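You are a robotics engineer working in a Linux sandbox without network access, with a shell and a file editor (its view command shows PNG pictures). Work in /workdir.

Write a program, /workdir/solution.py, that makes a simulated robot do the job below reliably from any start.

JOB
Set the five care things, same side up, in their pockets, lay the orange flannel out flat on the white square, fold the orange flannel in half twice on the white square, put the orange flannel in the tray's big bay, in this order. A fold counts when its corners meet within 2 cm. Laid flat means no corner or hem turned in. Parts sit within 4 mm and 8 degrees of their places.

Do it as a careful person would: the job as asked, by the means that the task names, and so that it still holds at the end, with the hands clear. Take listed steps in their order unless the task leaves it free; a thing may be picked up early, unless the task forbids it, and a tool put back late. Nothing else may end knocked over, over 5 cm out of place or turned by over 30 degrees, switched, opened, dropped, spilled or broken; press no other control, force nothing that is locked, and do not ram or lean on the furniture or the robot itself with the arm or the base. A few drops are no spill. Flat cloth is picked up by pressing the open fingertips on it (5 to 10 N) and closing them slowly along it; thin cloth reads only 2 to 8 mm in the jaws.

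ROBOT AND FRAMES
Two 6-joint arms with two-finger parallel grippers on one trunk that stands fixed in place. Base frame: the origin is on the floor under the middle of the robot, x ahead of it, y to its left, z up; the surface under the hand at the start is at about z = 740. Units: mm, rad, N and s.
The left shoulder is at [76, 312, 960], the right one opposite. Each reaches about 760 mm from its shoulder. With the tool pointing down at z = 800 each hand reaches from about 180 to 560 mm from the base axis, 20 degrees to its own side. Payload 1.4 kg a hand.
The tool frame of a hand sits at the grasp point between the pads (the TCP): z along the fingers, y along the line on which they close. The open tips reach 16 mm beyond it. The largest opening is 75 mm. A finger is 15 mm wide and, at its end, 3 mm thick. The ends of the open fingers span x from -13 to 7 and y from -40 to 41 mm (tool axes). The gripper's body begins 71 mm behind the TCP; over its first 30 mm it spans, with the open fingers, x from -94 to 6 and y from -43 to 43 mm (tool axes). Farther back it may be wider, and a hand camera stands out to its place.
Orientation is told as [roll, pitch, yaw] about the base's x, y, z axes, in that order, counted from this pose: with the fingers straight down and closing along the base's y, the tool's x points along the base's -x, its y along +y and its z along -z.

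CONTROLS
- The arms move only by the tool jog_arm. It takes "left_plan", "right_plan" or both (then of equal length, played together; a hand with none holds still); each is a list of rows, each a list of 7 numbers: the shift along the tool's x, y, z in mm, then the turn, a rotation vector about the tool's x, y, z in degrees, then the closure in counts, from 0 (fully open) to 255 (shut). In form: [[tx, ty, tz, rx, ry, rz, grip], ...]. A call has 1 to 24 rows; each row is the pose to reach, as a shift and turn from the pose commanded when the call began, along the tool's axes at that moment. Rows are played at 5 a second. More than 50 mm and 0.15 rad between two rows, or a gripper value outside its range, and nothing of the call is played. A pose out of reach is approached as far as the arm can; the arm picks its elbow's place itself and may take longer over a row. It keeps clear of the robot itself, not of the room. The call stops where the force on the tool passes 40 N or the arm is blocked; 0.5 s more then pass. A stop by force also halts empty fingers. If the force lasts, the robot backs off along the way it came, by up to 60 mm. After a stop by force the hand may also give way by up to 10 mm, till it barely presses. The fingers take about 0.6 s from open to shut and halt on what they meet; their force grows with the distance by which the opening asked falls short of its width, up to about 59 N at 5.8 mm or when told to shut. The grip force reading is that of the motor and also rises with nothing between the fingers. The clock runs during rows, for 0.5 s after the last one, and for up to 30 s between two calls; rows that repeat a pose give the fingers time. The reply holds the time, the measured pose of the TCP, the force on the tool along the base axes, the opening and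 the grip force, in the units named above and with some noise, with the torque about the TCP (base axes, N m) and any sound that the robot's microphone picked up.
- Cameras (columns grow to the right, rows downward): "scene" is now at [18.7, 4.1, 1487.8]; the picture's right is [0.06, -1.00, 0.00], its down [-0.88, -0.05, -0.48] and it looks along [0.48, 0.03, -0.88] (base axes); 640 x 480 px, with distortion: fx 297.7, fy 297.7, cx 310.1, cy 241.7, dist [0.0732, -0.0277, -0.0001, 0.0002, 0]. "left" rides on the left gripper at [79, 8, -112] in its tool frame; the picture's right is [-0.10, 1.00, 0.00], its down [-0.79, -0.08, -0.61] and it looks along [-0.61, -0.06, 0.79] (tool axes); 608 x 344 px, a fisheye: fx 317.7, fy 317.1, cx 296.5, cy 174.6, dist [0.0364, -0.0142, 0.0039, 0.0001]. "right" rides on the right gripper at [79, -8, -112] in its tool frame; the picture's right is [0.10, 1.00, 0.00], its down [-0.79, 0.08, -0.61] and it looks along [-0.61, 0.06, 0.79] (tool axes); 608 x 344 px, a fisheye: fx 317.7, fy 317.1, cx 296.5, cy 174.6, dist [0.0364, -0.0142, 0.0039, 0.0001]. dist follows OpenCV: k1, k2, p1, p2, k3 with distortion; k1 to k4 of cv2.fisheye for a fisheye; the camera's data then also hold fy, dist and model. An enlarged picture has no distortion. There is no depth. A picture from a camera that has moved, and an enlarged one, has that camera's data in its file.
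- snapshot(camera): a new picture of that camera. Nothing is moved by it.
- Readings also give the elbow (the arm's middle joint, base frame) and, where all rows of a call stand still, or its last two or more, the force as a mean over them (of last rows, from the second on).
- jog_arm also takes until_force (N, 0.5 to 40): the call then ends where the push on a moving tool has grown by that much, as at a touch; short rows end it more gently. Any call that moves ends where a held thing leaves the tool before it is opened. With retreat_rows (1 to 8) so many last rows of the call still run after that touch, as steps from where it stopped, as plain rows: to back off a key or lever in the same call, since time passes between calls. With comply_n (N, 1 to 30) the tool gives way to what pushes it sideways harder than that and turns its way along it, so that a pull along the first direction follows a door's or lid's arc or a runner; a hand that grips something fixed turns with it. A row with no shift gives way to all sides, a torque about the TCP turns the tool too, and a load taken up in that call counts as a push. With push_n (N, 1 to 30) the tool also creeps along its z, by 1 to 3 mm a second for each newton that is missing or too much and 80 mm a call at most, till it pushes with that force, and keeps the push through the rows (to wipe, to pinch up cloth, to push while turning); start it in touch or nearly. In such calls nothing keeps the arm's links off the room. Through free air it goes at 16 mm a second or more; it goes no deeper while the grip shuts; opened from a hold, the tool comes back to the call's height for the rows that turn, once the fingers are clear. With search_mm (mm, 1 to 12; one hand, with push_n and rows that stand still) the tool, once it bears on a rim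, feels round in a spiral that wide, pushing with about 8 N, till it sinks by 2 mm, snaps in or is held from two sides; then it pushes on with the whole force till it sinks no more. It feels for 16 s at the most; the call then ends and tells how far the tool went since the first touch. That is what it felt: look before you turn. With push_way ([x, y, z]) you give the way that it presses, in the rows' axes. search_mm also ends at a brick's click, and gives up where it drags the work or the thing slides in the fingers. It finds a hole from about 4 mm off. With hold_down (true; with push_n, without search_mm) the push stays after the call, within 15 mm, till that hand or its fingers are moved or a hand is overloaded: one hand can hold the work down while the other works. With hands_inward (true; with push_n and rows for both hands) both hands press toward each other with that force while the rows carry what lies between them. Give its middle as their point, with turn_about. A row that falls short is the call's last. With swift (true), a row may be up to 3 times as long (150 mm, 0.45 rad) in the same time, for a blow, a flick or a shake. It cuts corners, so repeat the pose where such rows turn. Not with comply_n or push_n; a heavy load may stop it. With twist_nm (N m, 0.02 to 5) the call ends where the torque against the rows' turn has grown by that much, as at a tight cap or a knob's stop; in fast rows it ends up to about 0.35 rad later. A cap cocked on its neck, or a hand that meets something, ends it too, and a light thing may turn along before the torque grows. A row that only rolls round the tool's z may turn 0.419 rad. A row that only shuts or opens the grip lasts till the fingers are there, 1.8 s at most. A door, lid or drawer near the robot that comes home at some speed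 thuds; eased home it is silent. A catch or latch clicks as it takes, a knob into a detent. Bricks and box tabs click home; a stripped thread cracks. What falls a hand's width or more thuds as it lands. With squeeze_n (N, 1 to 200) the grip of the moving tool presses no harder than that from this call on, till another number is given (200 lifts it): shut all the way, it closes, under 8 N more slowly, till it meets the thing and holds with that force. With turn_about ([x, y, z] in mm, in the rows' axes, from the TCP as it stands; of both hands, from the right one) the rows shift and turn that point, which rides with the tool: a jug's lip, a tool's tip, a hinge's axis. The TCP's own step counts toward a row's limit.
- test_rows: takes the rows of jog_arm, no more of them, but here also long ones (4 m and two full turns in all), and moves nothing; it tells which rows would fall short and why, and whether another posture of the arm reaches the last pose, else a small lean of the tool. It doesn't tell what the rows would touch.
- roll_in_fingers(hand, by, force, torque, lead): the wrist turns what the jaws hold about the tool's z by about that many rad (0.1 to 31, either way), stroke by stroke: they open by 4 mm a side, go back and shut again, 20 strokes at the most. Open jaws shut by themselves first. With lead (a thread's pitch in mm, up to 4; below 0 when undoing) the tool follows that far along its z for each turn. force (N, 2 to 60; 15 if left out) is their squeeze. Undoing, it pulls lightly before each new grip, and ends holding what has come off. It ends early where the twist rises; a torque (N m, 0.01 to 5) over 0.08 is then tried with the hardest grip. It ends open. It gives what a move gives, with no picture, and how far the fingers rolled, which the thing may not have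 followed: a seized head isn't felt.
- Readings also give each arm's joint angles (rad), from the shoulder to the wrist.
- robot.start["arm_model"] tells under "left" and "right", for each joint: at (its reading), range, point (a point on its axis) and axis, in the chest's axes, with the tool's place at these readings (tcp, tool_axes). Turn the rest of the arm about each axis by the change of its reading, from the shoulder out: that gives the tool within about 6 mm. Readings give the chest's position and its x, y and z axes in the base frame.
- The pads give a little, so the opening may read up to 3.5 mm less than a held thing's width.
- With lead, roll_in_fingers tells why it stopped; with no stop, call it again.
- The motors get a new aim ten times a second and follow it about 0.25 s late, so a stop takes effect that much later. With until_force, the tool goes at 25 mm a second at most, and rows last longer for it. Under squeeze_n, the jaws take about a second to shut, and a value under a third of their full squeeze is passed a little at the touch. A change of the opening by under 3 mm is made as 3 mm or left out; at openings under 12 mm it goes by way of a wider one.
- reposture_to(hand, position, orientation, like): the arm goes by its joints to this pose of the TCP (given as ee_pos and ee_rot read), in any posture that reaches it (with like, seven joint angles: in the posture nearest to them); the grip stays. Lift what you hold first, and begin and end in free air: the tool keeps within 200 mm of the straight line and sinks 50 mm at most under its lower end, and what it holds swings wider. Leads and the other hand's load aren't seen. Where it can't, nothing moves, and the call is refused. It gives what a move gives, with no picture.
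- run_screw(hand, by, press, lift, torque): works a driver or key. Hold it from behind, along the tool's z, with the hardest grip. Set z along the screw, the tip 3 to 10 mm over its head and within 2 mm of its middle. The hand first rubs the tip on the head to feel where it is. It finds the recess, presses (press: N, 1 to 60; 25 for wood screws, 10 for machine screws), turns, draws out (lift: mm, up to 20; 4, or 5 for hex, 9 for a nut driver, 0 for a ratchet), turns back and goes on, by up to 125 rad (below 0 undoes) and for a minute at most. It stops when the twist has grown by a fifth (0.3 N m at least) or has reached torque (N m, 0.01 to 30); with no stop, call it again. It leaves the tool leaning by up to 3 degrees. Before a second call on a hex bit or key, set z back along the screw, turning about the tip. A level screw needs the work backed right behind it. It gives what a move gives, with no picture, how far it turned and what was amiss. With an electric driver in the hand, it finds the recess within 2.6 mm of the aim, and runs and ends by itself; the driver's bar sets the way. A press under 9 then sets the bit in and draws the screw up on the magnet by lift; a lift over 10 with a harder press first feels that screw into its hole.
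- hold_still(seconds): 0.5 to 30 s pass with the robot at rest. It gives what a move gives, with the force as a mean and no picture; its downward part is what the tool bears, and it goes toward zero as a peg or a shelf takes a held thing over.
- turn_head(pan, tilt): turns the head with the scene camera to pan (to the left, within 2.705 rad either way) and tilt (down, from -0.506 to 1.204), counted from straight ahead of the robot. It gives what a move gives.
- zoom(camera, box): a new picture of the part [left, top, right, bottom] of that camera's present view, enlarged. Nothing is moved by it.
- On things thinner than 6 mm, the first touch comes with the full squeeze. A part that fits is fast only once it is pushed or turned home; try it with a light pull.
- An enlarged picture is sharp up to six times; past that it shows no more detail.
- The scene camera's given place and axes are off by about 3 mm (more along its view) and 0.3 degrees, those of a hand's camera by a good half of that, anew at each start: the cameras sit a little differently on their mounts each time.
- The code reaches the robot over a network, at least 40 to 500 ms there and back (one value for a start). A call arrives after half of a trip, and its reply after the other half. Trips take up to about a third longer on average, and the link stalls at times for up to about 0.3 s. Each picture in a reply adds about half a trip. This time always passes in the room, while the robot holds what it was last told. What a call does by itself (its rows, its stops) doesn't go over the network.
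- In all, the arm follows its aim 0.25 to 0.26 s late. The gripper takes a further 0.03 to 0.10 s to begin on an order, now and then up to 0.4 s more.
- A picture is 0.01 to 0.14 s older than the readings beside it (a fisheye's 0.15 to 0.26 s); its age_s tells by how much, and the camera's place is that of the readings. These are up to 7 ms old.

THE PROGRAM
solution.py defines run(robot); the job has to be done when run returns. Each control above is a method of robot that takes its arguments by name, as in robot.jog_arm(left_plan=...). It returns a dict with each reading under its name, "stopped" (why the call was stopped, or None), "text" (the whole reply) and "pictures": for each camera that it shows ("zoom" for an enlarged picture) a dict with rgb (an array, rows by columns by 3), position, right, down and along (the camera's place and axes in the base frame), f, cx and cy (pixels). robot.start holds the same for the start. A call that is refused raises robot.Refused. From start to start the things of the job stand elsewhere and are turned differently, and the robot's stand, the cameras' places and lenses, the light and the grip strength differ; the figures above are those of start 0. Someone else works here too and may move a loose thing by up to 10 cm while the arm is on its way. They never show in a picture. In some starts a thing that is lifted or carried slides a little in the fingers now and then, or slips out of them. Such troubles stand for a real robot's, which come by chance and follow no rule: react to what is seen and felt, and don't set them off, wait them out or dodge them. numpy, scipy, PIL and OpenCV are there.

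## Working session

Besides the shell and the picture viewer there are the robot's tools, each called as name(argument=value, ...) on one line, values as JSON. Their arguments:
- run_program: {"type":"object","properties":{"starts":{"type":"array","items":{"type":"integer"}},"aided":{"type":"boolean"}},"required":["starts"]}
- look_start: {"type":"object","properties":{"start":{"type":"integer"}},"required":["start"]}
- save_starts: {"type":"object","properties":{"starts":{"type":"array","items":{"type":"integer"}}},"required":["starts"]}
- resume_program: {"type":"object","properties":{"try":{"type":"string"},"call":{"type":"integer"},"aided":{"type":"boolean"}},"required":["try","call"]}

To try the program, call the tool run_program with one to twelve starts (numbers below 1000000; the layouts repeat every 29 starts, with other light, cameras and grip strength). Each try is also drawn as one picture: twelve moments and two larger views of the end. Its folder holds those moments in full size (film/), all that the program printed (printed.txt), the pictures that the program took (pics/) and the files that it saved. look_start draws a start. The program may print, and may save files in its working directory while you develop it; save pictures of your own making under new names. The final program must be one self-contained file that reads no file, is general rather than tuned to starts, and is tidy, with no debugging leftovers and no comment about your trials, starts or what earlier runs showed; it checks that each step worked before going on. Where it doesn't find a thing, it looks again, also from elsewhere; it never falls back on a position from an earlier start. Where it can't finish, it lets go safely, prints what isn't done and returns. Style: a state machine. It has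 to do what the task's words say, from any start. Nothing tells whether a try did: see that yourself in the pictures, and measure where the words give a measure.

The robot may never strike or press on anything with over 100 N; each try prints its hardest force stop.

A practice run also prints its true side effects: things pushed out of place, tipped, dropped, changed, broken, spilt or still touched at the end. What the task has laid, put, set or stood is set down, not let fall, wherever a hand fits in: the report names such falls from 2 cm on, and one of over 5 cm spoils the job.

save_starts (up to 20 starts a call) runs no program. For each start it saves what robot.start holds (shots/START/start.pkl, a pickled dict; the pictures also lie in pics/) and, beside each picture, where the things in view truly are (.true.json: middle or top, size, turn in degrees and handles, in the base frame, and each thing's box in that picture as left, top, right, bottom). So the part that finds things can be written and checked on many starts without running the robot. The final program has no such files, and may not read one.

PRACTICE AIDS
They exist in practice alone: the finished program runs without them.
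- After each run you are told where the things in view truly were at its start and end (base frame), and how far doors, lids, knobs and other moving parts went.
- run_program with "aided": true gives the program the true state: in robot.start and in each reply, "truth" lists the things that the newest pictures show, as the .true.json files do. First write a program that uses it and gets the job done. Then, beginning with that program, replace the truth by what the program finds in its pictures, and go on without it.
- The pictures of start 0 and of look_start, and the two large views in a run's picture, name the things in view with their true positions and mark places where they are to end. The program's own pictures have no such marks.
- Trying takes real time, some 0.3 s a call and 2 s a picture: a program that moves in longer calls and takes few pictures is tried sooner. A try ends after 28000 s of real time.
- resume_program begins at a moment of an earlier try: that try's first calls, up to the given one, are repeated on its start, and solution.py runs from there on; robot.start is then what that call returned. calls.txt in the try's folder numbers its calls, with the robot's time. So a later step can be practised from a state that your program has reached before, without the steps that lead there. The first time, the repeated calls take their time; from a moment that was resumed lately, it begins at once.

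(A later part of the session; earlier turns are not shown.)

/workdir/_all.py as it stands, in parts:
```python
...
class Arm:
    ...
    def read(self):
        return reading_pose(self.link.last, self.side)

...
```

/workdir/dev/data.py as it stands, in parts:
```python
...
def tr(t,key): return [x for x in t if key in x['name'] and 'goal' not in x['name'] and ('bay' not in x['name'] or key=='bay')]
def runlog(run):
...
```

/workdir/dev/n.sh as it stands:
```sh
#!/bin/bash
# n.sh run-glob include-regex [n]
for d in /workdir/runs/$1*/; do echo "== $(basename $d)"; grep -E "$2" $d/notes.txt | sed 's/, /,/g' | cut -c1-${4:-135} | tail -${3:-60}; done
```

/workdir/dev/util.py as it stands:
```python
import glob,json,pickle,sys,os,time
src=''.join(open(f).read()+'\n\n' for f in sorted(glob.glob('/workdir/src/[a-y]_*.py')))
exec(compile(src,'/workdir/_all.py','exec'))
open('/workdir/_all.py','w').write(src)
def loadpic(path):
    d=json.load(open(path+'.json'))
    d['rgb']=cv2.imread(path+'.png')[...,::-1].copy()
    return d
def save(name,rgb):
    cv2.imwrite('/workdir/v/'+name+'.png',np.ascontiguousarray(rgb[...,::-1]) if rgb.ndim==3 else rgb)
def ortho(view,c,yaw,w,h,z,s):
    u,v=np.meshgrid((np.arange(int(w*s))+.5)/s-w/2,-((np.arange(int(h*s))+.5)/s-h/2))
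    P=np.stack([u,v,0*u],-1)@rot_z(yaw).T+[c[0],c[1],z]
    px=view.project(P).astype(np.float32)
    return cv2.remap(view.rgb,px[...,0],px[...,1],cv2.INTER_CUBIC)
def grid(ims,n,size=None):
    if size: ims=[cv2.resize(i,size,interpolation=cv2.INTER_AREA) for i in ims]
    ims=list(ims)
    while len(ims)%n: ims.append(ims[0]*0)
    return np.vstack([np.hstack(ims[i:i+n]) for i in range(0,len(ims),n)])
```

run_program(starts=[15,0,23,4], aided=true)

```text
start 15: the program ran to its end; ended at 735 s after 303 calls; force stops 0; side effects: none; picture: runs/045_start15/film.png
truly, at the start (base frame, mm): wooden care tray middle [622.0, -261.0, 751.0], turned 1.0 degrees; small wax tin middle [664.0, 293.0, 753.0], turned 147.0 degrees; crepe eraser middle [370.0, -285.0, 754.0], turned 175.0 degrees; small wax tin middle [589.0, -452.0, 753.0], turned -141.0 degrees; cream jar middle [394.0, 445.0, 764.0], turned 52.0 degrees; welt brush middle [529.0, 436.0, 758.0], turned -124.0 degrees; orange flannel middle [541.0, 135.0, 749.0], its own corners [[448.0, 49.0, 741.0], [583.0, -20.0, 743.0], [638.0, 222.0, 741.0], [496.0, 286.0, 741.0]], 57% lying open; white square top [397.0, 130.0, 740.0], turned -90.0 degrees; tray's big bay top [556.0, -262.0, 745.0], turned 1.0 degrees
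truly, at the end (base frame, mm): wooden care tray middle [507.0, -197.0, 751.0], turned 10.0 degrees; small wax tin middle [750.0, 316.0, 753.0], turned 132.0 degrees; crepe eraser middle [626.0, -106.0, 763.0], turned -170.0 degrees; small wax tin middle [589.0, -452.0, 753.0], turned -141.0 degrees; cream jar middle [394.0, 445.0, 764.0], turned 52.0 degrees; welt brush middle [529.0, 436.0, 758.0], turned -124.0 degrees; orange flannel middle [541.0, 135.0, 749.0], its own corners [[448.0, 49.0, 741.0], [583.0, -20.0, 743.0], [638.0, 222.0, 741.0], [496.0, 286.0, 741.0]], 57% lying open; white square top [397.0, 130.0, 740.0], turned -90.0 degrees; tray's big bay top [442.0, -209.0, 745.0], turned 10.0 degrees
Not done: set the care things in their pockets; lay the flannel out flat; fold the flannel once; fold the flannel again; put the flannel in the bay (too many tries).

start 0: the program ran to its end; ended at 510 s after 236 calls; force stops 0; side effects: none; picture: runs/045_start0/film.png
truly, at the start (base frame, mm): wooden care tray middle [550.0, -190.0, 751.0], turned 153.0 degrees; small wax tin middle [418.0, 399.0, 753.0], turned -83.0 degrees; crepe eraser middle [727.0, -449.0, 754.0], turned 77.0 degrees; small wax tin middle [494.0, -426.0, 753.0], turned 133.0 degrees; cream jar middle [551.0, 378.0, 764.0], turned -99.0 degrees; welt brush middle [682.0, 381.0, 758.0], turned 80.0 degrees; orange flannel middle [468.0, 167.0, 749.0], its own corners [[376.0, 80.0, 741.0], [512.0, 12.0, 743.0], [565.0, 255.0, 741.0], [421.0, 317.0, 741.0]], 57% lying open; white square top [397.0, 180.0, 740.0], turned -90.0 degrees; tray's big bay top [609.0, -220.0, 745.0], turned 153.0 degrees
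truly, at the end (base frame, mm): wooden care tray middle [550.0, -190.0, 751.0], turned 153.0 degrees; small wax tin middle [460.0, -222.0, 762.0], turned 166.0 degrees; crepe eraser middle [400.0, -192.0, 763.0], turned 153.0 degrees; small wax tin middle [520.0, -100.0, 762.0], turned 173.0 degrees; cream jar middle [491.0, -162.0, 773.0], turned 163.0 degrees; welt brush middle [450.0, -99.0, 767.0], turned 153.0 degrees; orange flannel middle [468.0, 167.0, 749.0], its own corners [[376.0, 80.0, 741.0], [512.0, 12.0, 743.0], [565.0, 255.0, 741.0], [421.0, 317.0, 741.0]], 57% lying open; white square top [397.0, 180.0, 740.0], turned -90.0 degrees; tray's big bay top [609.0, -220.0, 745.0], turned 153.0 degrees

start 23: the program ran to its end; ended at 629 s after 306 calls; force stops 0; side effects: none; picture: runs/045_start23/film.png
truly, at the start (base frame, mm): wooden care tray middle [415.0, -196.0, 751.0], turned 179.0 degrees; small wax tin middle [336.0, 368.0, 753.0], turned 161.0 degrees; crepe eraser middle [580.0, -559.0, 754.0], turned -166.0 degrees; small wax tin middle [702.0, -380.0, 753.0], turned 12.0 degrees; cream jar middle [523.0, 405.0, 764.0], turned 134.0 degrees; welt brush middle [696.0, 422.0, 758.0], turned -103.0 degrees; orange flannel middle [541.0, 135.0, 749.0], its own corners [[448.0, 49.0, 741.0], [583.0, -20.0, 743.0], [638.0, 222.0, 741.0], [496.0, 286.0, 741.0]], 57% lying open; white square top [397.0, 130.0, 740.0], turned -90.0 degrees; tray's big bay top [481.0, -196.0, 745.0], turned 179.0 degrees
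truly, at the end (base frame, mm): wooden care tray middle [415.0, -195.0, 751.0], turned 179.0 degrees; small wax tin middle [348.0, -124.0, 762.0], turned 110.0 degrees; crepe eraser middle [281.0, -262.0, 763.0], turned 0.0 degrees; small wax tin middle [754.0, -394.0, 753.0], turned 37.0 degrees; cream jar middle [523.0, 405.0, 764.0], turned 134.0 degrees; welt brush middle [696.0, 422.0, 758.0], turned -103.0 degrees; orange flannel middle [541.0, 135.0, 749.0], its own corners [[448.0, 49.0, 741.0], [583.0, -20.0, 743.0], [638.0, 222.0, 741.0], [496.0, 286.0, 741.0]], 57% lying open; white square top [397.0, 130.0, 740.0], turned -90.0 degrees; tray's big bay top [481.0, -196.0, 745.0], turned 179.0 degrees
Not done: set the care things in their pockets; lay the flannel out flat; fold the flannel once; fold the flannel again; put the flannel in the bay (too many tries).

start 4: the program ran to its end; ended at 846 s after 448 calls; force stops 0; side effects: none; picture: runs/045_start4/film.png
truly, at the start (base frame, mm): wooden care tray middle [354.0, -139.0, 751.0], turned 3.0 degrees; small wax tin middle [333.0, 392.0, 753.0], turned 168.0 degrees; crepe eraser middle [528.0, -440.0, 754.0], turned -10.0 degrees; small wax tin middle [594.0, -219.0, 753.0], turned 47.0 degrees; cream jar middle [470.0, 468.0, 764.0], turned 61.0 degrees; welt brush middle [637.0, 397.0, 758.0], turned 140.0 degrees; orange flannel middle [491.0, 135.0, 749.0], its own corners [[398.0, 49.0, 741.0], [533.0, -20.0, 743.0], [588.0, 222.0, 741.0], [446.0, 286.0, 741.0]], 57% lying open; white square top [347.0, 130.0, 740.0], turned -90.0 degrees; tray's big bay top [288.0, -142.0, 745.0], turned 3.0 degrees
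truly, at the end (base frame, mm): wooden care tray middle [354.0, -139.0, 751.0], turned 3.0 degrees; small wax tin middle [416.0, -67.0, 762.0], turned 100.0 degrees; crepe eraser middle [484.0, -65.0, 763.0], turned -177.0 degrees; small wax tin middle [421.0, -205.0, 762.0], turned 52.0 degrees; cream jar middle [418.0, -137.0, 773.0], turned -48.0 degrees; welt brush middle [489.0, -169.0, 767.0], turned -177.0 degrees; orange flannel middle [491.0, 135.0, 749.0], its own corners [[398.0, 49.0, 741.0], [533.0, -20.0, 743.0], [588.0, 222.0, 741.0], [446.0, 286.0, 741.0]], 57% lying open; white square top [347.0, 130.0, 740.0], turned -90.0 degrees; tray's big bay top [288.0, -142.0, 745.0], turned 3.0 degrees
```

```bash
cd /workdir && dev/n.sh 045 "TROUBLE|DRAG|adrift|renewed|REFUS|CANNOT|Trace|Error" 14 125; for d in runs/045*; do grep -c LEG $d/notes.txt; grep -c lowered $d/notes.txt; done | xargs
```

```text
== 045_start0
[68] adrift [0.79,-1.69,-0.62] [0.4,0.77,0.8]
[69] renewed [-1.51,0.51,-0.32] [0.37,0.72,0.74] 140.5
[86] adrift [-1.62,-0.51,-0.52] [0.54,-0.03,0.69]
[87] renewed [-0.22,0.69,0.28] [0.54,-0.03,0.63] 179.6
[104] adrift [-0.42,-1.47,-1.95] [-0.21,0.26,-0.8]
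[105] renewed [-0.52,-0.87,-1.65] [-0.05,0.29,-0.63] 219.0
[131] DRAG welt brush False left [656.68,426.22,764.61] [0.4,0.05,-0.91] [-34.81,-54.89,-0.0] [668.89,368.51]
[141] DRAG welt brush False left [694.73,329.05,763.56] [0.53,0.05,-0.85] [-68.89,24.16,-0.0] [651.93,370.13]
[150] DRAG welt brush False left [685.99,335.67,763.56] [0.53,0.07,-0.85] [-24.41,60.24,-0.0] [662.14,418.47]
[194] adrift [-0.42,0.69,13.78] [1.16,0.95,0.25]
[195] renewed [-1.82,-2.11,2.38] [0.15,0.68,0.39] 426.6
== 045_start15
[259] adrift [1.03,2.66,-1.5] [0.05,-0.06,-0.59]
[260] renewed [0.73,1.36,-1.5] [-0.07,-0.08,-0.47] 625.3
[263] DRAG wax tin True left [741.17,316.87,776.68] [0.74,0.02,-0.67] [-123.97,53.46,-0.0] [629.03,373.67]
[269] adrift [2.43,1.96,-0.7] [0.12,-0.15,-0.47]
[270] renewed [1.13,0.66,-0.8] [-0.01,-0.17,-0.36] 651.7
[273] DRAG wax tin True left [741.21,316.9,776.68] [0.74,0.02,-0.67] [-123.97,53.45,-0.0] [629.06,373.7]
[279] adrift [-1.87,-1.44,-2.8] [0.17,-0.12,-0.64]
[280] renewed [0.43,1.16,-0.0] [0.55,-0.48,-0.64] 678.2
[283] DRAG wax tin True left [740.85,317.06,776.68] [0.74,0.02,-0.67] [-123.98,53.42,-0.0] [628.69,373.83]
[289] adrift [2.83,0.56,-3.2] [0.02,-0.01,-0.7]
[290] renewed [1.33,1.16,-1.9] [0.18,-0.04,-0.36] 705.6
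[293] DRAG wax tin True left [740.88,317.1,776.68] [0.74,0.02,-0.67] [-123.98,53.41,-0.0] [628.71,373.87]
[299] adrift [1.33,-0.54,-2.3] [-0.04,0.08,-0.47]
[300] renewed [0.33,0.96,-1.9] [0.02,-0.01,-0.24] 732.4
== 045_start23
[202] renewed [-0.72,-0.8,-1.43] [-0.27,0.08,0.44] 422.1
[205] DRAG wax tin True right [738.93,-394.51,778.24] [0.64,-0.09,-0.76] [-133.79,18.04,-0.0] [615.75,-374.87]
[210] adrift [1.08,-2.6,-0.83] [0.25,-0.17,-0.71]
[211] renewed [1.28,-0.8,-0.83] [0.38,-0.18,-0.48] 443.3
[224] TROUBLE the wax tin is not in the jaws
[241] TROUBLE the wax tin is not in the jaws
[260] TROUBLE the wax tin is not in the jaws
[279] TROUBLE the wax tin is not in the jaws
[286] DRAG wax tin True right [743.91,-395.38,776.68] [0.74,-0.11,-0.67] [-133.62,19.24,-0.0] [621.65,-380.81]
[292] adrift [-0.62,-1.6,-0.93] [-0.04,0.35,0.67]
[293] renewed [-0.32,-1.5,-1.03] [-0.02,0.27,0.56] 603.3
[296] DRAG wax tin True right [743.7,-395.31,776.68] [0.74,-0.11,-0.67] [-133.62,19.23,-0.0] [621.44,-380.74]
[302] adrift [0.68,-2.8,-2.43] [-0.16,0.15,0.61]
[303] renewed [0.48,-2.4,-1.03] [-0.25,0.0,0.61] 627.4
== 045_start4
[254] adrift [-0.0,-0.62,-1.89] [0.47,-0.0,0.4]
[255] renewed [-0.0,0.78,0.21] [0.65,-0.16,0.41] 482.5
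[282] TROUBLE the crepe eraser is not where it was
[293] TROUBLE the crepe eraser is not where it was
[304] TROUBLE the crepe eraser is not where it was
[314] TROUBLE the crepe eraser is not where it was
[325] TROUBLE the crepe eraser is not where it was
[336] TROUBLE the crepe eraser is not where it was
[347] TROUBLE the crepe eraser is not where it was
[383] TROUBLE the right hand does not reach [ 491. -337.  759.]
[391] adrift [-0.53,3.29,-1.58] [0.27,-0.56,-0.64]
[392] renewed [0.97,0.29,-0.08] [-0.13,-0.63,-0.52] 734.2
[445] adrift [0.63,-0.63,0.0] [0.02,-0.26,0.56]
[446] renewed [0.63,-0.53,-0.4] [0.02,-0.26,0.56] 845.3
9 9 12 2 16 3 25 13
```

```bash
cd /workdir && dev/n.sh 045_start23 "LEG wax|spot wax|at grasp|closed|pressed|drawn|look wax|TROU|DRAG" 400 120 | sed -n '12,50p'; dev/n.sh 045_start15 "LEG wax|spot wax|at grasp|closed|pressed|drawn|TROU|DRAG|shoved" 400 130 | sed -n '2,22p'
```

```text
[82] spot wax tin [-0.2,-0.7,-0.0] 0.99
[83] at grasp [1.35,-0.03,0.03] None
[84] closed 52.2 16.2 [10.11,0.0,28.27]
[100] LEG wax tin right 0.84 0 None [703.4,-385.78] [490.0,-390.0] 2.14
[103] spot wax tin [-15.8,-1.6,2.2] 0.92
[103] LEG wax tin right 0.77 0 None [687.6,-387.38] [490.0,-390.0] 1.97
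[106] spot wax tin [-2.0,0.8,3.9] 1.0
[109] spot wax tin [-0.9,-0.6,-0.7] 1.0
[110] at grasp [0.54,-1.0,0.06] None
[111] closed 0.0 0.0 [11.75,0.0,23.46]
[111] TROUBLE the wax tin is not in the jaws
[118] look wax tin [54.0,54.0,26.0] [722.09,-390.11,740.0] 0.01 1.0
[118] LEG wax tin right 0.84 0 None [722.09,-390.11] [490.0,-390.0] 2.42
[121] spot wax tin [-15.0,-1.3,2.1] 0.86
[121] LEG wax tin right 0.84 0 None [707.1,-391.38] [490.0,-390.0] 2.18
[124] spot wax tin [-3.9,-0.2,2.9] 1.0
[126] spot wax tin [0.5,0.1,-0.9] 1.0
[127] at grasp [0.5,-0.41,-0.27] None
[128] closed 0.0 0.1 [15.44,0.0,23.0]
[128] TROUBLE the wax tin is not in the jaws
[135] look wax tin [54.0,54.0,26.0] [751.09,-393.01,740.0] 0.0 1.0
[135] DRAG wax tin True right [739.68,-388.44,776.68] [0.74,-0.1,-0.67] [-133.79,18.02,-0.0] [617.3,-374.99]
[138] pressed None (array([ 6.40603756,-1.10272353, 0.84781433]),array([-3.75, 0.28, 2.33]))
[139] drawn None (array([ 14.56157261, -1.6355537 ,-27.60079494]),array([ 4.07,-0.63, 3.11]))
[145] look wax tin [54.0,54.0,26.0] [750.79,-392.98,740.0] 0.0 1.0
[145] DRAG wax tin True right [739.38,-388.42,776.68] [0.74,-0.1,-0.67] [-133.79,18.02,-0.0] [616.99,-374.96]
[148] pressed None (array([ 5.45796138,-1.35603056, 0.87989894]),array([-3.74, 0.21, 2.13]))
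[149] drawn None (array([ 12.04292476, -2.04519369,-27.76988064]),array([ 3.57,-0.93, 2.97]))
[155] look wax tin [54.0,54.0,26.0] [750.6,-392.94,740.0] 0.0 1.0
[155] DRAG wax tin True right [739.19,-388.37,776.68] [0.74,-0.1,-0.67] [-133.79,18.02,-0.0] [616.8,-374.92]
[158] pressed None (array([ 5.76972664,-1.33186662, 1.0136976 ]),array([-4.15, 0.11, 2.32]))
[159] drawn None (array([ 13.94842674, -1.81828924,-27.77735792]),array([ 4.54,-0.98, 2.87]))
[165] look wax tin [54.0,54.0,26.0] [750.33,-392.85,740.0] 0.01 1.0
[165] DRAG wax tin True right [738.92,-388.29,776.68] [0.74,-0.1,-0.67] [-133.79,18.01,-0.0] [616.54,-374.85]
[168] pressed None (array([ 4.79829379,-0.35505433, 1.16420765]),array([-4.02, 0.28, 2.11]))
[169] drawn None (array([ 14.64571713, -0.76683658,-27.98144708]),array([ 3.88,-0.88, 2.78]))
[175] look wax tin [54.0,54.0,26.0] [750.19,-392.96,740.0] 0.0 1.0
[175] DRAG wax tin True right [738.79,-388.4,776.68] [0.74,-0.1,-0.67] [-133.79,18.03,-0.0] [616.4,-374.93]
[178] pressed None (array([ 5.56700356,-0.19638371, 1.00387695]),array([-3.47, 0.27, 2.12]))
[43] at grasp [-0.2,-0.25,0.44] None
[44] closed 48.3 14.0 [1.65,-0.11,29.95]
[51] DRAG None False right [482.83,-257.63,769.0] [0.0,0.0,-1.0] [-150.49,-1.73,0.0] [483.83,-257.62]
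[55] shoved [150.06,1.0,11.46] stopped in row 6 (right hand): the force on the tool changed by as much as was asked; the commanded
[62] DRAG None False right [489.56,-193.25,769.0] [0.0,0.0,-1.0] [-148.11,-26.73,0.0] [490.55,-193.07]
[66] shoved [14.61,1.35,-3.15] None [4.08,0.14,-0.27]
[77] at grasp [-1.06,-0.07,-0.31] None
[78] closed 48.6 10.5 [15.34,-0.16,26.98]
[95] LEG wax tin left 0.7 0 None [665.86,297.59] [340.0,30.0] 2.48
[98] spot wax tin [-16.4,1.7,5.1] 1.0
[98] LEG wax tin left 0.7 0 None [649.46,299.26] [340.0,30.0] 2.7
[101] spot wax tin [0.3,-4.6,5.7] 0.96
[104] spot wax tin [0.3,-0.3,-0.1] 0.9
[105] at grasp [0.68,-0.36,0.63] None
[106] closed 0.0 43.5 [13.18,0.0,23.18]
[106] TROUBLE the wax tin is not in the jaws
[113] LEG wax tin left 0.7 0 None [680.33,312.78] [340.0,30.0] 2.5
[116] spot wax tin [-17.3,7.5,5.1] 1.0
[116] LEG wax tin left 0.62 0 None [663.05,320.29] [340.0,60.0] 2.36
[119] spot wax tin [-0.4,0.5,5.3] 0.96
[121] spot wax tin [-0.3,0.4,0.1] 0.98
```

```bash
cd /workdir && dev/n.sh 045_start4 "LEG crepe|spot crepe|TROU|carry [0-9]" 400 140 | sed -n '2,30p'; dev/n.sh 045_start4 "look crepe" 400 140 | sed -n '2,400p' | awk '$NF>0.7' | head -12;  dev/n.sh 045_start15 "behind|tray|LEG crepe" 400 140 | head -8
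```

```text
[37] STATE carry 69.2
[37] LEG crepe eraser right 0.24 1 (133,69.4) [529.38,-443.76] [484.32,-65.59] 0.51
[40] spot crepe eraser [-0.8,-1.3,-1.7] 1.0
[43] spot crepe eraser [-0.2,-0.1,0.2] 1.0
[45] carry 51.73 0 [44.0,44.0,44.0,44.0,44.0,44.0,70.0,70.0,70.0,70.0,70.0,70.0,70.0,70.0,66.0,66.0,66.0,66.0,66.0]
[72] STATE carry 127.8
[72] LEG crepe eraser right 0.85 0 None [480.0,-51.17] [250.0,60.0] 2.86
[75] spot crepe eraser [-44.4,-21.5,-0.1] 0.46
[75] TROUBLE the crepe eraser is not where it was
[84] STATE carry 147.6
[84] LEG crepe eraser right 0.24 0 None [479.84,-51.21] [400.0,-330.0] 4.72
[87] spot crepe eraser [4.9,-16.6,-0.7] 0.79
[87] STATE carry 160.7
[87] LEG crepe eraser right 0.85 0 None [484.74,-67.76] [490.0,-330.0] 3.62
[90] spot crepe eraser [-49.8,1.3,-0.2] 0.48
[90] TROUBLE the crepe eraser is not where it was
[98] STATE carry 174.6
[98] LEG crepe eraser right 0.85 0 None [479.88,-51.12] [250.0,60.0] 5.86
[101] spot crepe eraser [-46.9,-20.8,0.0] 0.46
[101] TROUBLE the crepe eraser is not where it was
[110] STATE carry 194.5
[117] carry 57.97 -100 [44.0,44.0,44.0,44.0,44.0,44.0,44.0,44.0,44.0,44.0,44.0,44.0,44.0,44.0,44.0,44.0,44.0,44.0,62.0,62.0,62.0,62.0,62.0,6
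[138] STATE carry 248.7
[145] carry 30.69 100 [45.0,45.0,45.0,45.0,45.0,45.0,45.0,66.0,67.0,67.0,67.0,67.0,67.0,67.0]
[152] TROUBLE the tray is not where it was
[153] carry 30.74 0 [66.0,66.0,66.0,66.0,66.0,66.0,66.0,66.0,66.0,66.0]
[167] STATE carry 300.5
[174] carry 30.7 100 [45.0,45.0,45.0,45.0,45.0,45.0,45.0,67.0,67.0,67.0,67.0,67.0,67.0,67.0]
[193] STATE carry 345.1
[395] look crepe eraser [50.0,28.0,34.0] [490.24,-328.92,740.0] 1.35 1.0
[395] look crepe eraser [50.0,28.0,34.0] [490.25,-328.93,740.0] -178.65 1.0
== 045_start15
[6] tray [623.83,-256.01] 0.66 0.88
[37] LEG crepe eraser right 0.0 1 None [371.97,-280.11] [310.0,30.0] 0.28
[55] behind [-0.43,-0.73,11.46] stopped in row 6 (right hand): the force on the tool changed by as much as was asked; the commanded pose now
[60] tray [486.7,-261.99] -1.9 0.03
[65] behind [0.83,0.66,-3.05] None
[70] tray [493.31,-194.65] 10.07 0.42
[71] LEG crepe eraser right 0.62 1 (133,69.4) [313.27,24.07] [627.3,-100.33] 2.07
```

```bash
cd /workdir && dev/n.sh 045_start4 "^\[(4[6-9]|[56][0-9]|7[0-2])\] (aim|lowered|TROU|pocket|look crepe)" 400 130 | awk '!/look/ || $NF>0.55' | head -20; dev/n.sh 045_start4 "^\[(2[6-9][0-9]|3[0-9][0-9]|4[0-9][0-9])\] (LEG|TROU|spot|DRAG)" 400 110 | tail -22; ls runs/045_start4/pics | grep zoom | head -22 | xargs; dev/n.sh 045_start4 "^\[15[0-2]\] sight" 4
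```

```text
== 045_start4
[51] aim [-1.0,2.02,21.6] [-0.06,-0.08,0.11] tray [0.9,-2.0,21.6] TRUE [ 0.7 -2.3 22.5]
[54] aim [0.48,-0.29,20.5] [0.2,-0.12,-0.14] tray [-0.5,0.3,20.5] TRUE [-0.2 -0.3 21.5]
[55] lowered [-0.29,-0.14,11.14] stopped in row 5 (right hand): the force on the tool changed by as much as was asked; the command
[62] aim [0.42,0.8,21.73] [-0.08,-0.2,-0.03] tray [-0.5,-0.8,21.7] TRUE [-0.3 -1.3 22.5]
[63] lowered [-4.12,0.2,0.59] None [0.86,-0.88,4.55]
[69] pocket crepe eraser 5.47 0.13 1.0
[336] TROUBLE the crepe eraser is not where it was
[344] LEG crepe eraser right 0.85 0 None [479.97,-51.13] [250.0,60.0] 16.36
[347] spot crepe eraser [-1.5,0.1,-0.6] 0.0
[347] TROUBLE the crepe eraser is not where it was
[355] LEG crepe eraser right 0.24 0 None [479.87,-51.19] [400.0,-330.0] 18.22
[358] spot crepe eraser [6.5,-16.1,-2.4] 0.79
[358] LEG crepe eraser right 0.24 0 None [486.34,-67.28] [490.0,-330.0] 18.35
[361] spot crepe eraser [-0.7,-0.5,-3.7] 0.74
[364] spot crepe eraser [3.5,-0.2,-4.2] 0.76
[373] LEG crepe eraser right 0.85 0 None [490.0,-330.0] [490.0,-330.0] 2.09
[376] spot crepe eraser [-12.2,2.1,-4.3] 0.63
[378] spot crepe eraser [2.0,0.3,-0.6] 0.71
[383] TROUBLE the right hand does not reach [ 491. -337.  759.]
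[395] LEG crepe eraser right 0.0 0 None [490.24,-328.92] [490.0,-330.0] 3.42
[398] spot crepe eraser [-1.8,-3.5,-1.9] 1.0
[401] spot crepe eraser [-0.2,-0.1,-0.1] 1.0
[410] LEG crepe eraser right 0.85 0 None [490.0,-330.0] [490.0,-330.0] 2.09
[413] spot crepe eraser [-0.0,-0.3,0.1] 1.0
[416] spot crepe eraser [-0.2,-0.3,0.1] 1.0
[425] LEG crepe eraser right 0.12 0 (133,69.4) [490.0,-330.0] [484.25,-65.45] 7.38
[428] spot crepe eraser [3.7,-1.7,-2.3] 1.0
[431] spot crepe eraser [-0.1,0.0,0.5] 1.0
003_zoom.json 003_zoom.png 004_zoom.json 004_zoom.png 006_zoom.json 006_zoom.png 007_zoom.json 007_zoom.png 008_zoom.json 008_zoom.png 009_zoom.json 009_zoom.png 010_zoom.json 010_zoom.png 011_zoom.json 011_zoom.png 086_zoom.json 086_zoom.png 087_zoom.json 087_zoom.png 088_zoom.json 088_zoom.png
== 045_start4
[152] sight right [0.09,2.43,3.06] [-0.58,0.35,0.08] 0.47 286
```

```bash
cd /workdir && dev/n.sh 045_start4 "^\[(69|7[0-2])\] (look crepe|pocket)" 400 130 | sort -k9 -t' ' | awk '{print $NF, $0}' | sort -r | head -5; python3 - <<'EOF'
exec(open('/workdir/dev/data.py').read())
st,P=runlog('045_start4')
z=[i for i,p in enumerate(P) if p['cam']=='zoom']
i=z[9]; print([ (x['centre'],x['yaw']) for x in tr(P[i]['truth'],'eraser')+tr(P[i]['truth'],'tray')]); print(tr(P[i]['truth'],'eraser'))
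c=[p for p in P[:i] if p['cam']=='right'][-1]; c2=[p for p in P[i:] if p['cam']=='right'][1]
save('o',np.hstack([cv2.resize(P[z[10]]['pic']['rgb'],(458,344)),c['pic']['rgb'][:,130:480],c2['pic']['rgb'][:,130:480]]))
EOF
```

```text
1.0 [69] pocket crepe eraser 5.47 0.13 1.0
045_start4 == 045_start4
0.52 [72] look crepe eraser [50.0,28.0,34.0] [480.0,-51.17,761.17] 89.85 0.52
0.51 [72] look crepe eraser [50.0,28.0,34.0] [479.94,-51.18,761.3] -90.23 0.51
0.51 [71] look crepe eraser [50.0,28.0,34.0] [479.89,-51.18,761.3] 89.92 0.51
[([486.0, -64.0, 768.0], 2.0), ([354.0, -139.0, 751.0], 3.0)]
[{'name': 'crepe eraser', 'centre': [486.0, -64.0, 768.0], 'size': [34.0, 50.0, 28.0], 'yaw': 2.0, 'tilt': 23, 'foot_top_z': [749.0, 788.0]}]
```

View /workdir/v/o.png

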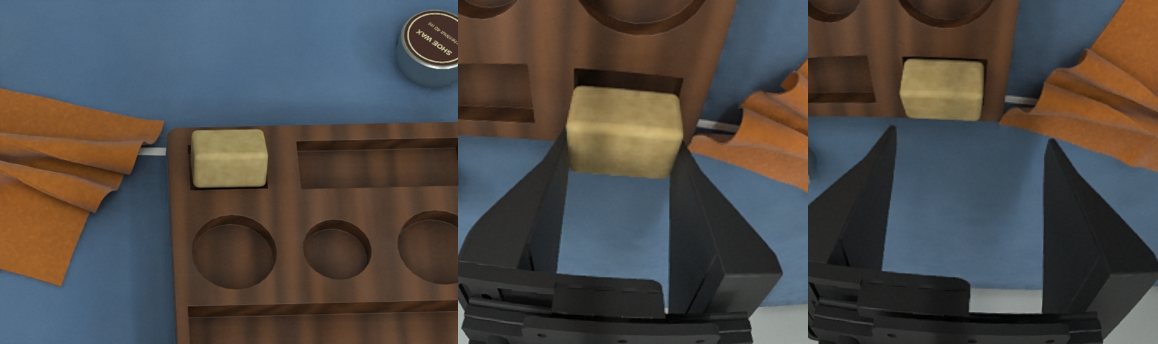

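```bash
cd /workdir && python3 - <<'EOF'
import glob,re
for f in sorted(glob.glob('runs/04[1345]*/notes.txt')):
    leg=None;out=[]
    for l in open(f):
        if ' LEG ' in l: leg=l.split(); pk='None' not in l
        if ' lowered ' in l and pk:
            v=eval(re.search(r'lowered (\[.*?\])',l).group(1)); F=eval(re.findall(r'\[[^\[\]]*\]',l)[-1])
            out.append(f"{leg[3][:2]}{float(leg[5])*57:.0f}({v[0]:.1f},{v[1]:.1f},{v[2]:.1f}|{F[2]:.0f})")
    print(f[5:16],' '.join(out))
EOF
grep -h "pocket" runs/04[35]*/notes.txt | grep -v TROU | awk '{printf "%s %s %s\n",$4,$5,$7}' | sort | awk '{if($2>m[$1]&&$2<5)m[$1]=$2; if(!(($1) in n)||$3<n[$1])n[$1]=$3} END{for(k in m)print k,m[k],n[k]}'
```

```text
041_start10 er26(-0.3,-0.7,-0.1|3) ti7(-0.7,0.8,1.4|3) ti14(-0.9,-0.3,-1.1|2)
041_start13 
041_start4/ er14(0.9,0.4,-0.9|2) ti14(0.2,0.4,1.1|4)
041_start8/ er7(2.1,0.7,0.7|8) ti0(-1.5,0.0,1.6|8) ti0(-0.3,-0.2,-0.4|2) br0(0.6,-0.3,-0.9|5) ja0(0.1,-1.1,-1.5|1)
043_start13 
043_start15 ti35(1.6,3.0,2.1|4)
043_start24 er35(-1.6,-1.0,-1.6|3) er35(0.1,-0.6,-0.8|0) ti7(-0.1,0.1,-0.5|3) ti26(-0.6,0.6,-0.4|3) br-14(-0.7,-0.1,0.8|2) ja14(-1.2,0.4,-0.9|4)
043_start6/ er0(-0.9,0.3,0.1|4) ti0(-1.0,-0.2,-0.3|3) ti31(-0.1,-0.7,0.2|6) br7(0.4,0.1,-0.9|2) ja26(3.2,-0.3,-0.5|1)
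044_start13 er26(-1.1,-2.6,0.3|6)
045_start0/ er0(1.0,-0.1,0.2|5) ti0(-0.2,-0.1,1.9|6) ti14(-0.5,1.1,-1.9|1) br0(-1.0,-0.8,-0.2|1) ja7(0.1,-0.6,-1.0|1)
045_start15 er35(6.3,0.4,2.8|3)
045_start23 er0(0.2,-0.0,-1.1|1) ti21(-0.6,0.5,-1.5|2)
045_start4/ er14(-0.3,-0.1,11.1|-0) er14(-4.1,0.2,0.6|5) ti14(-0.9,-0.2,1.6|5) ti21(-0.6,-1.0,-2.9|6) ti21(-1.4,0.5,1.2|7) br14(0.9,-0.1,0.1|5) ja0(0.1,-0.2,-1.3|0) er7(0.9,1.1,-0.1|4)
jar 2.62 0.83
eraser 2.11 0.98
tin 2.35 0.92
brush 2.64 0.97
```

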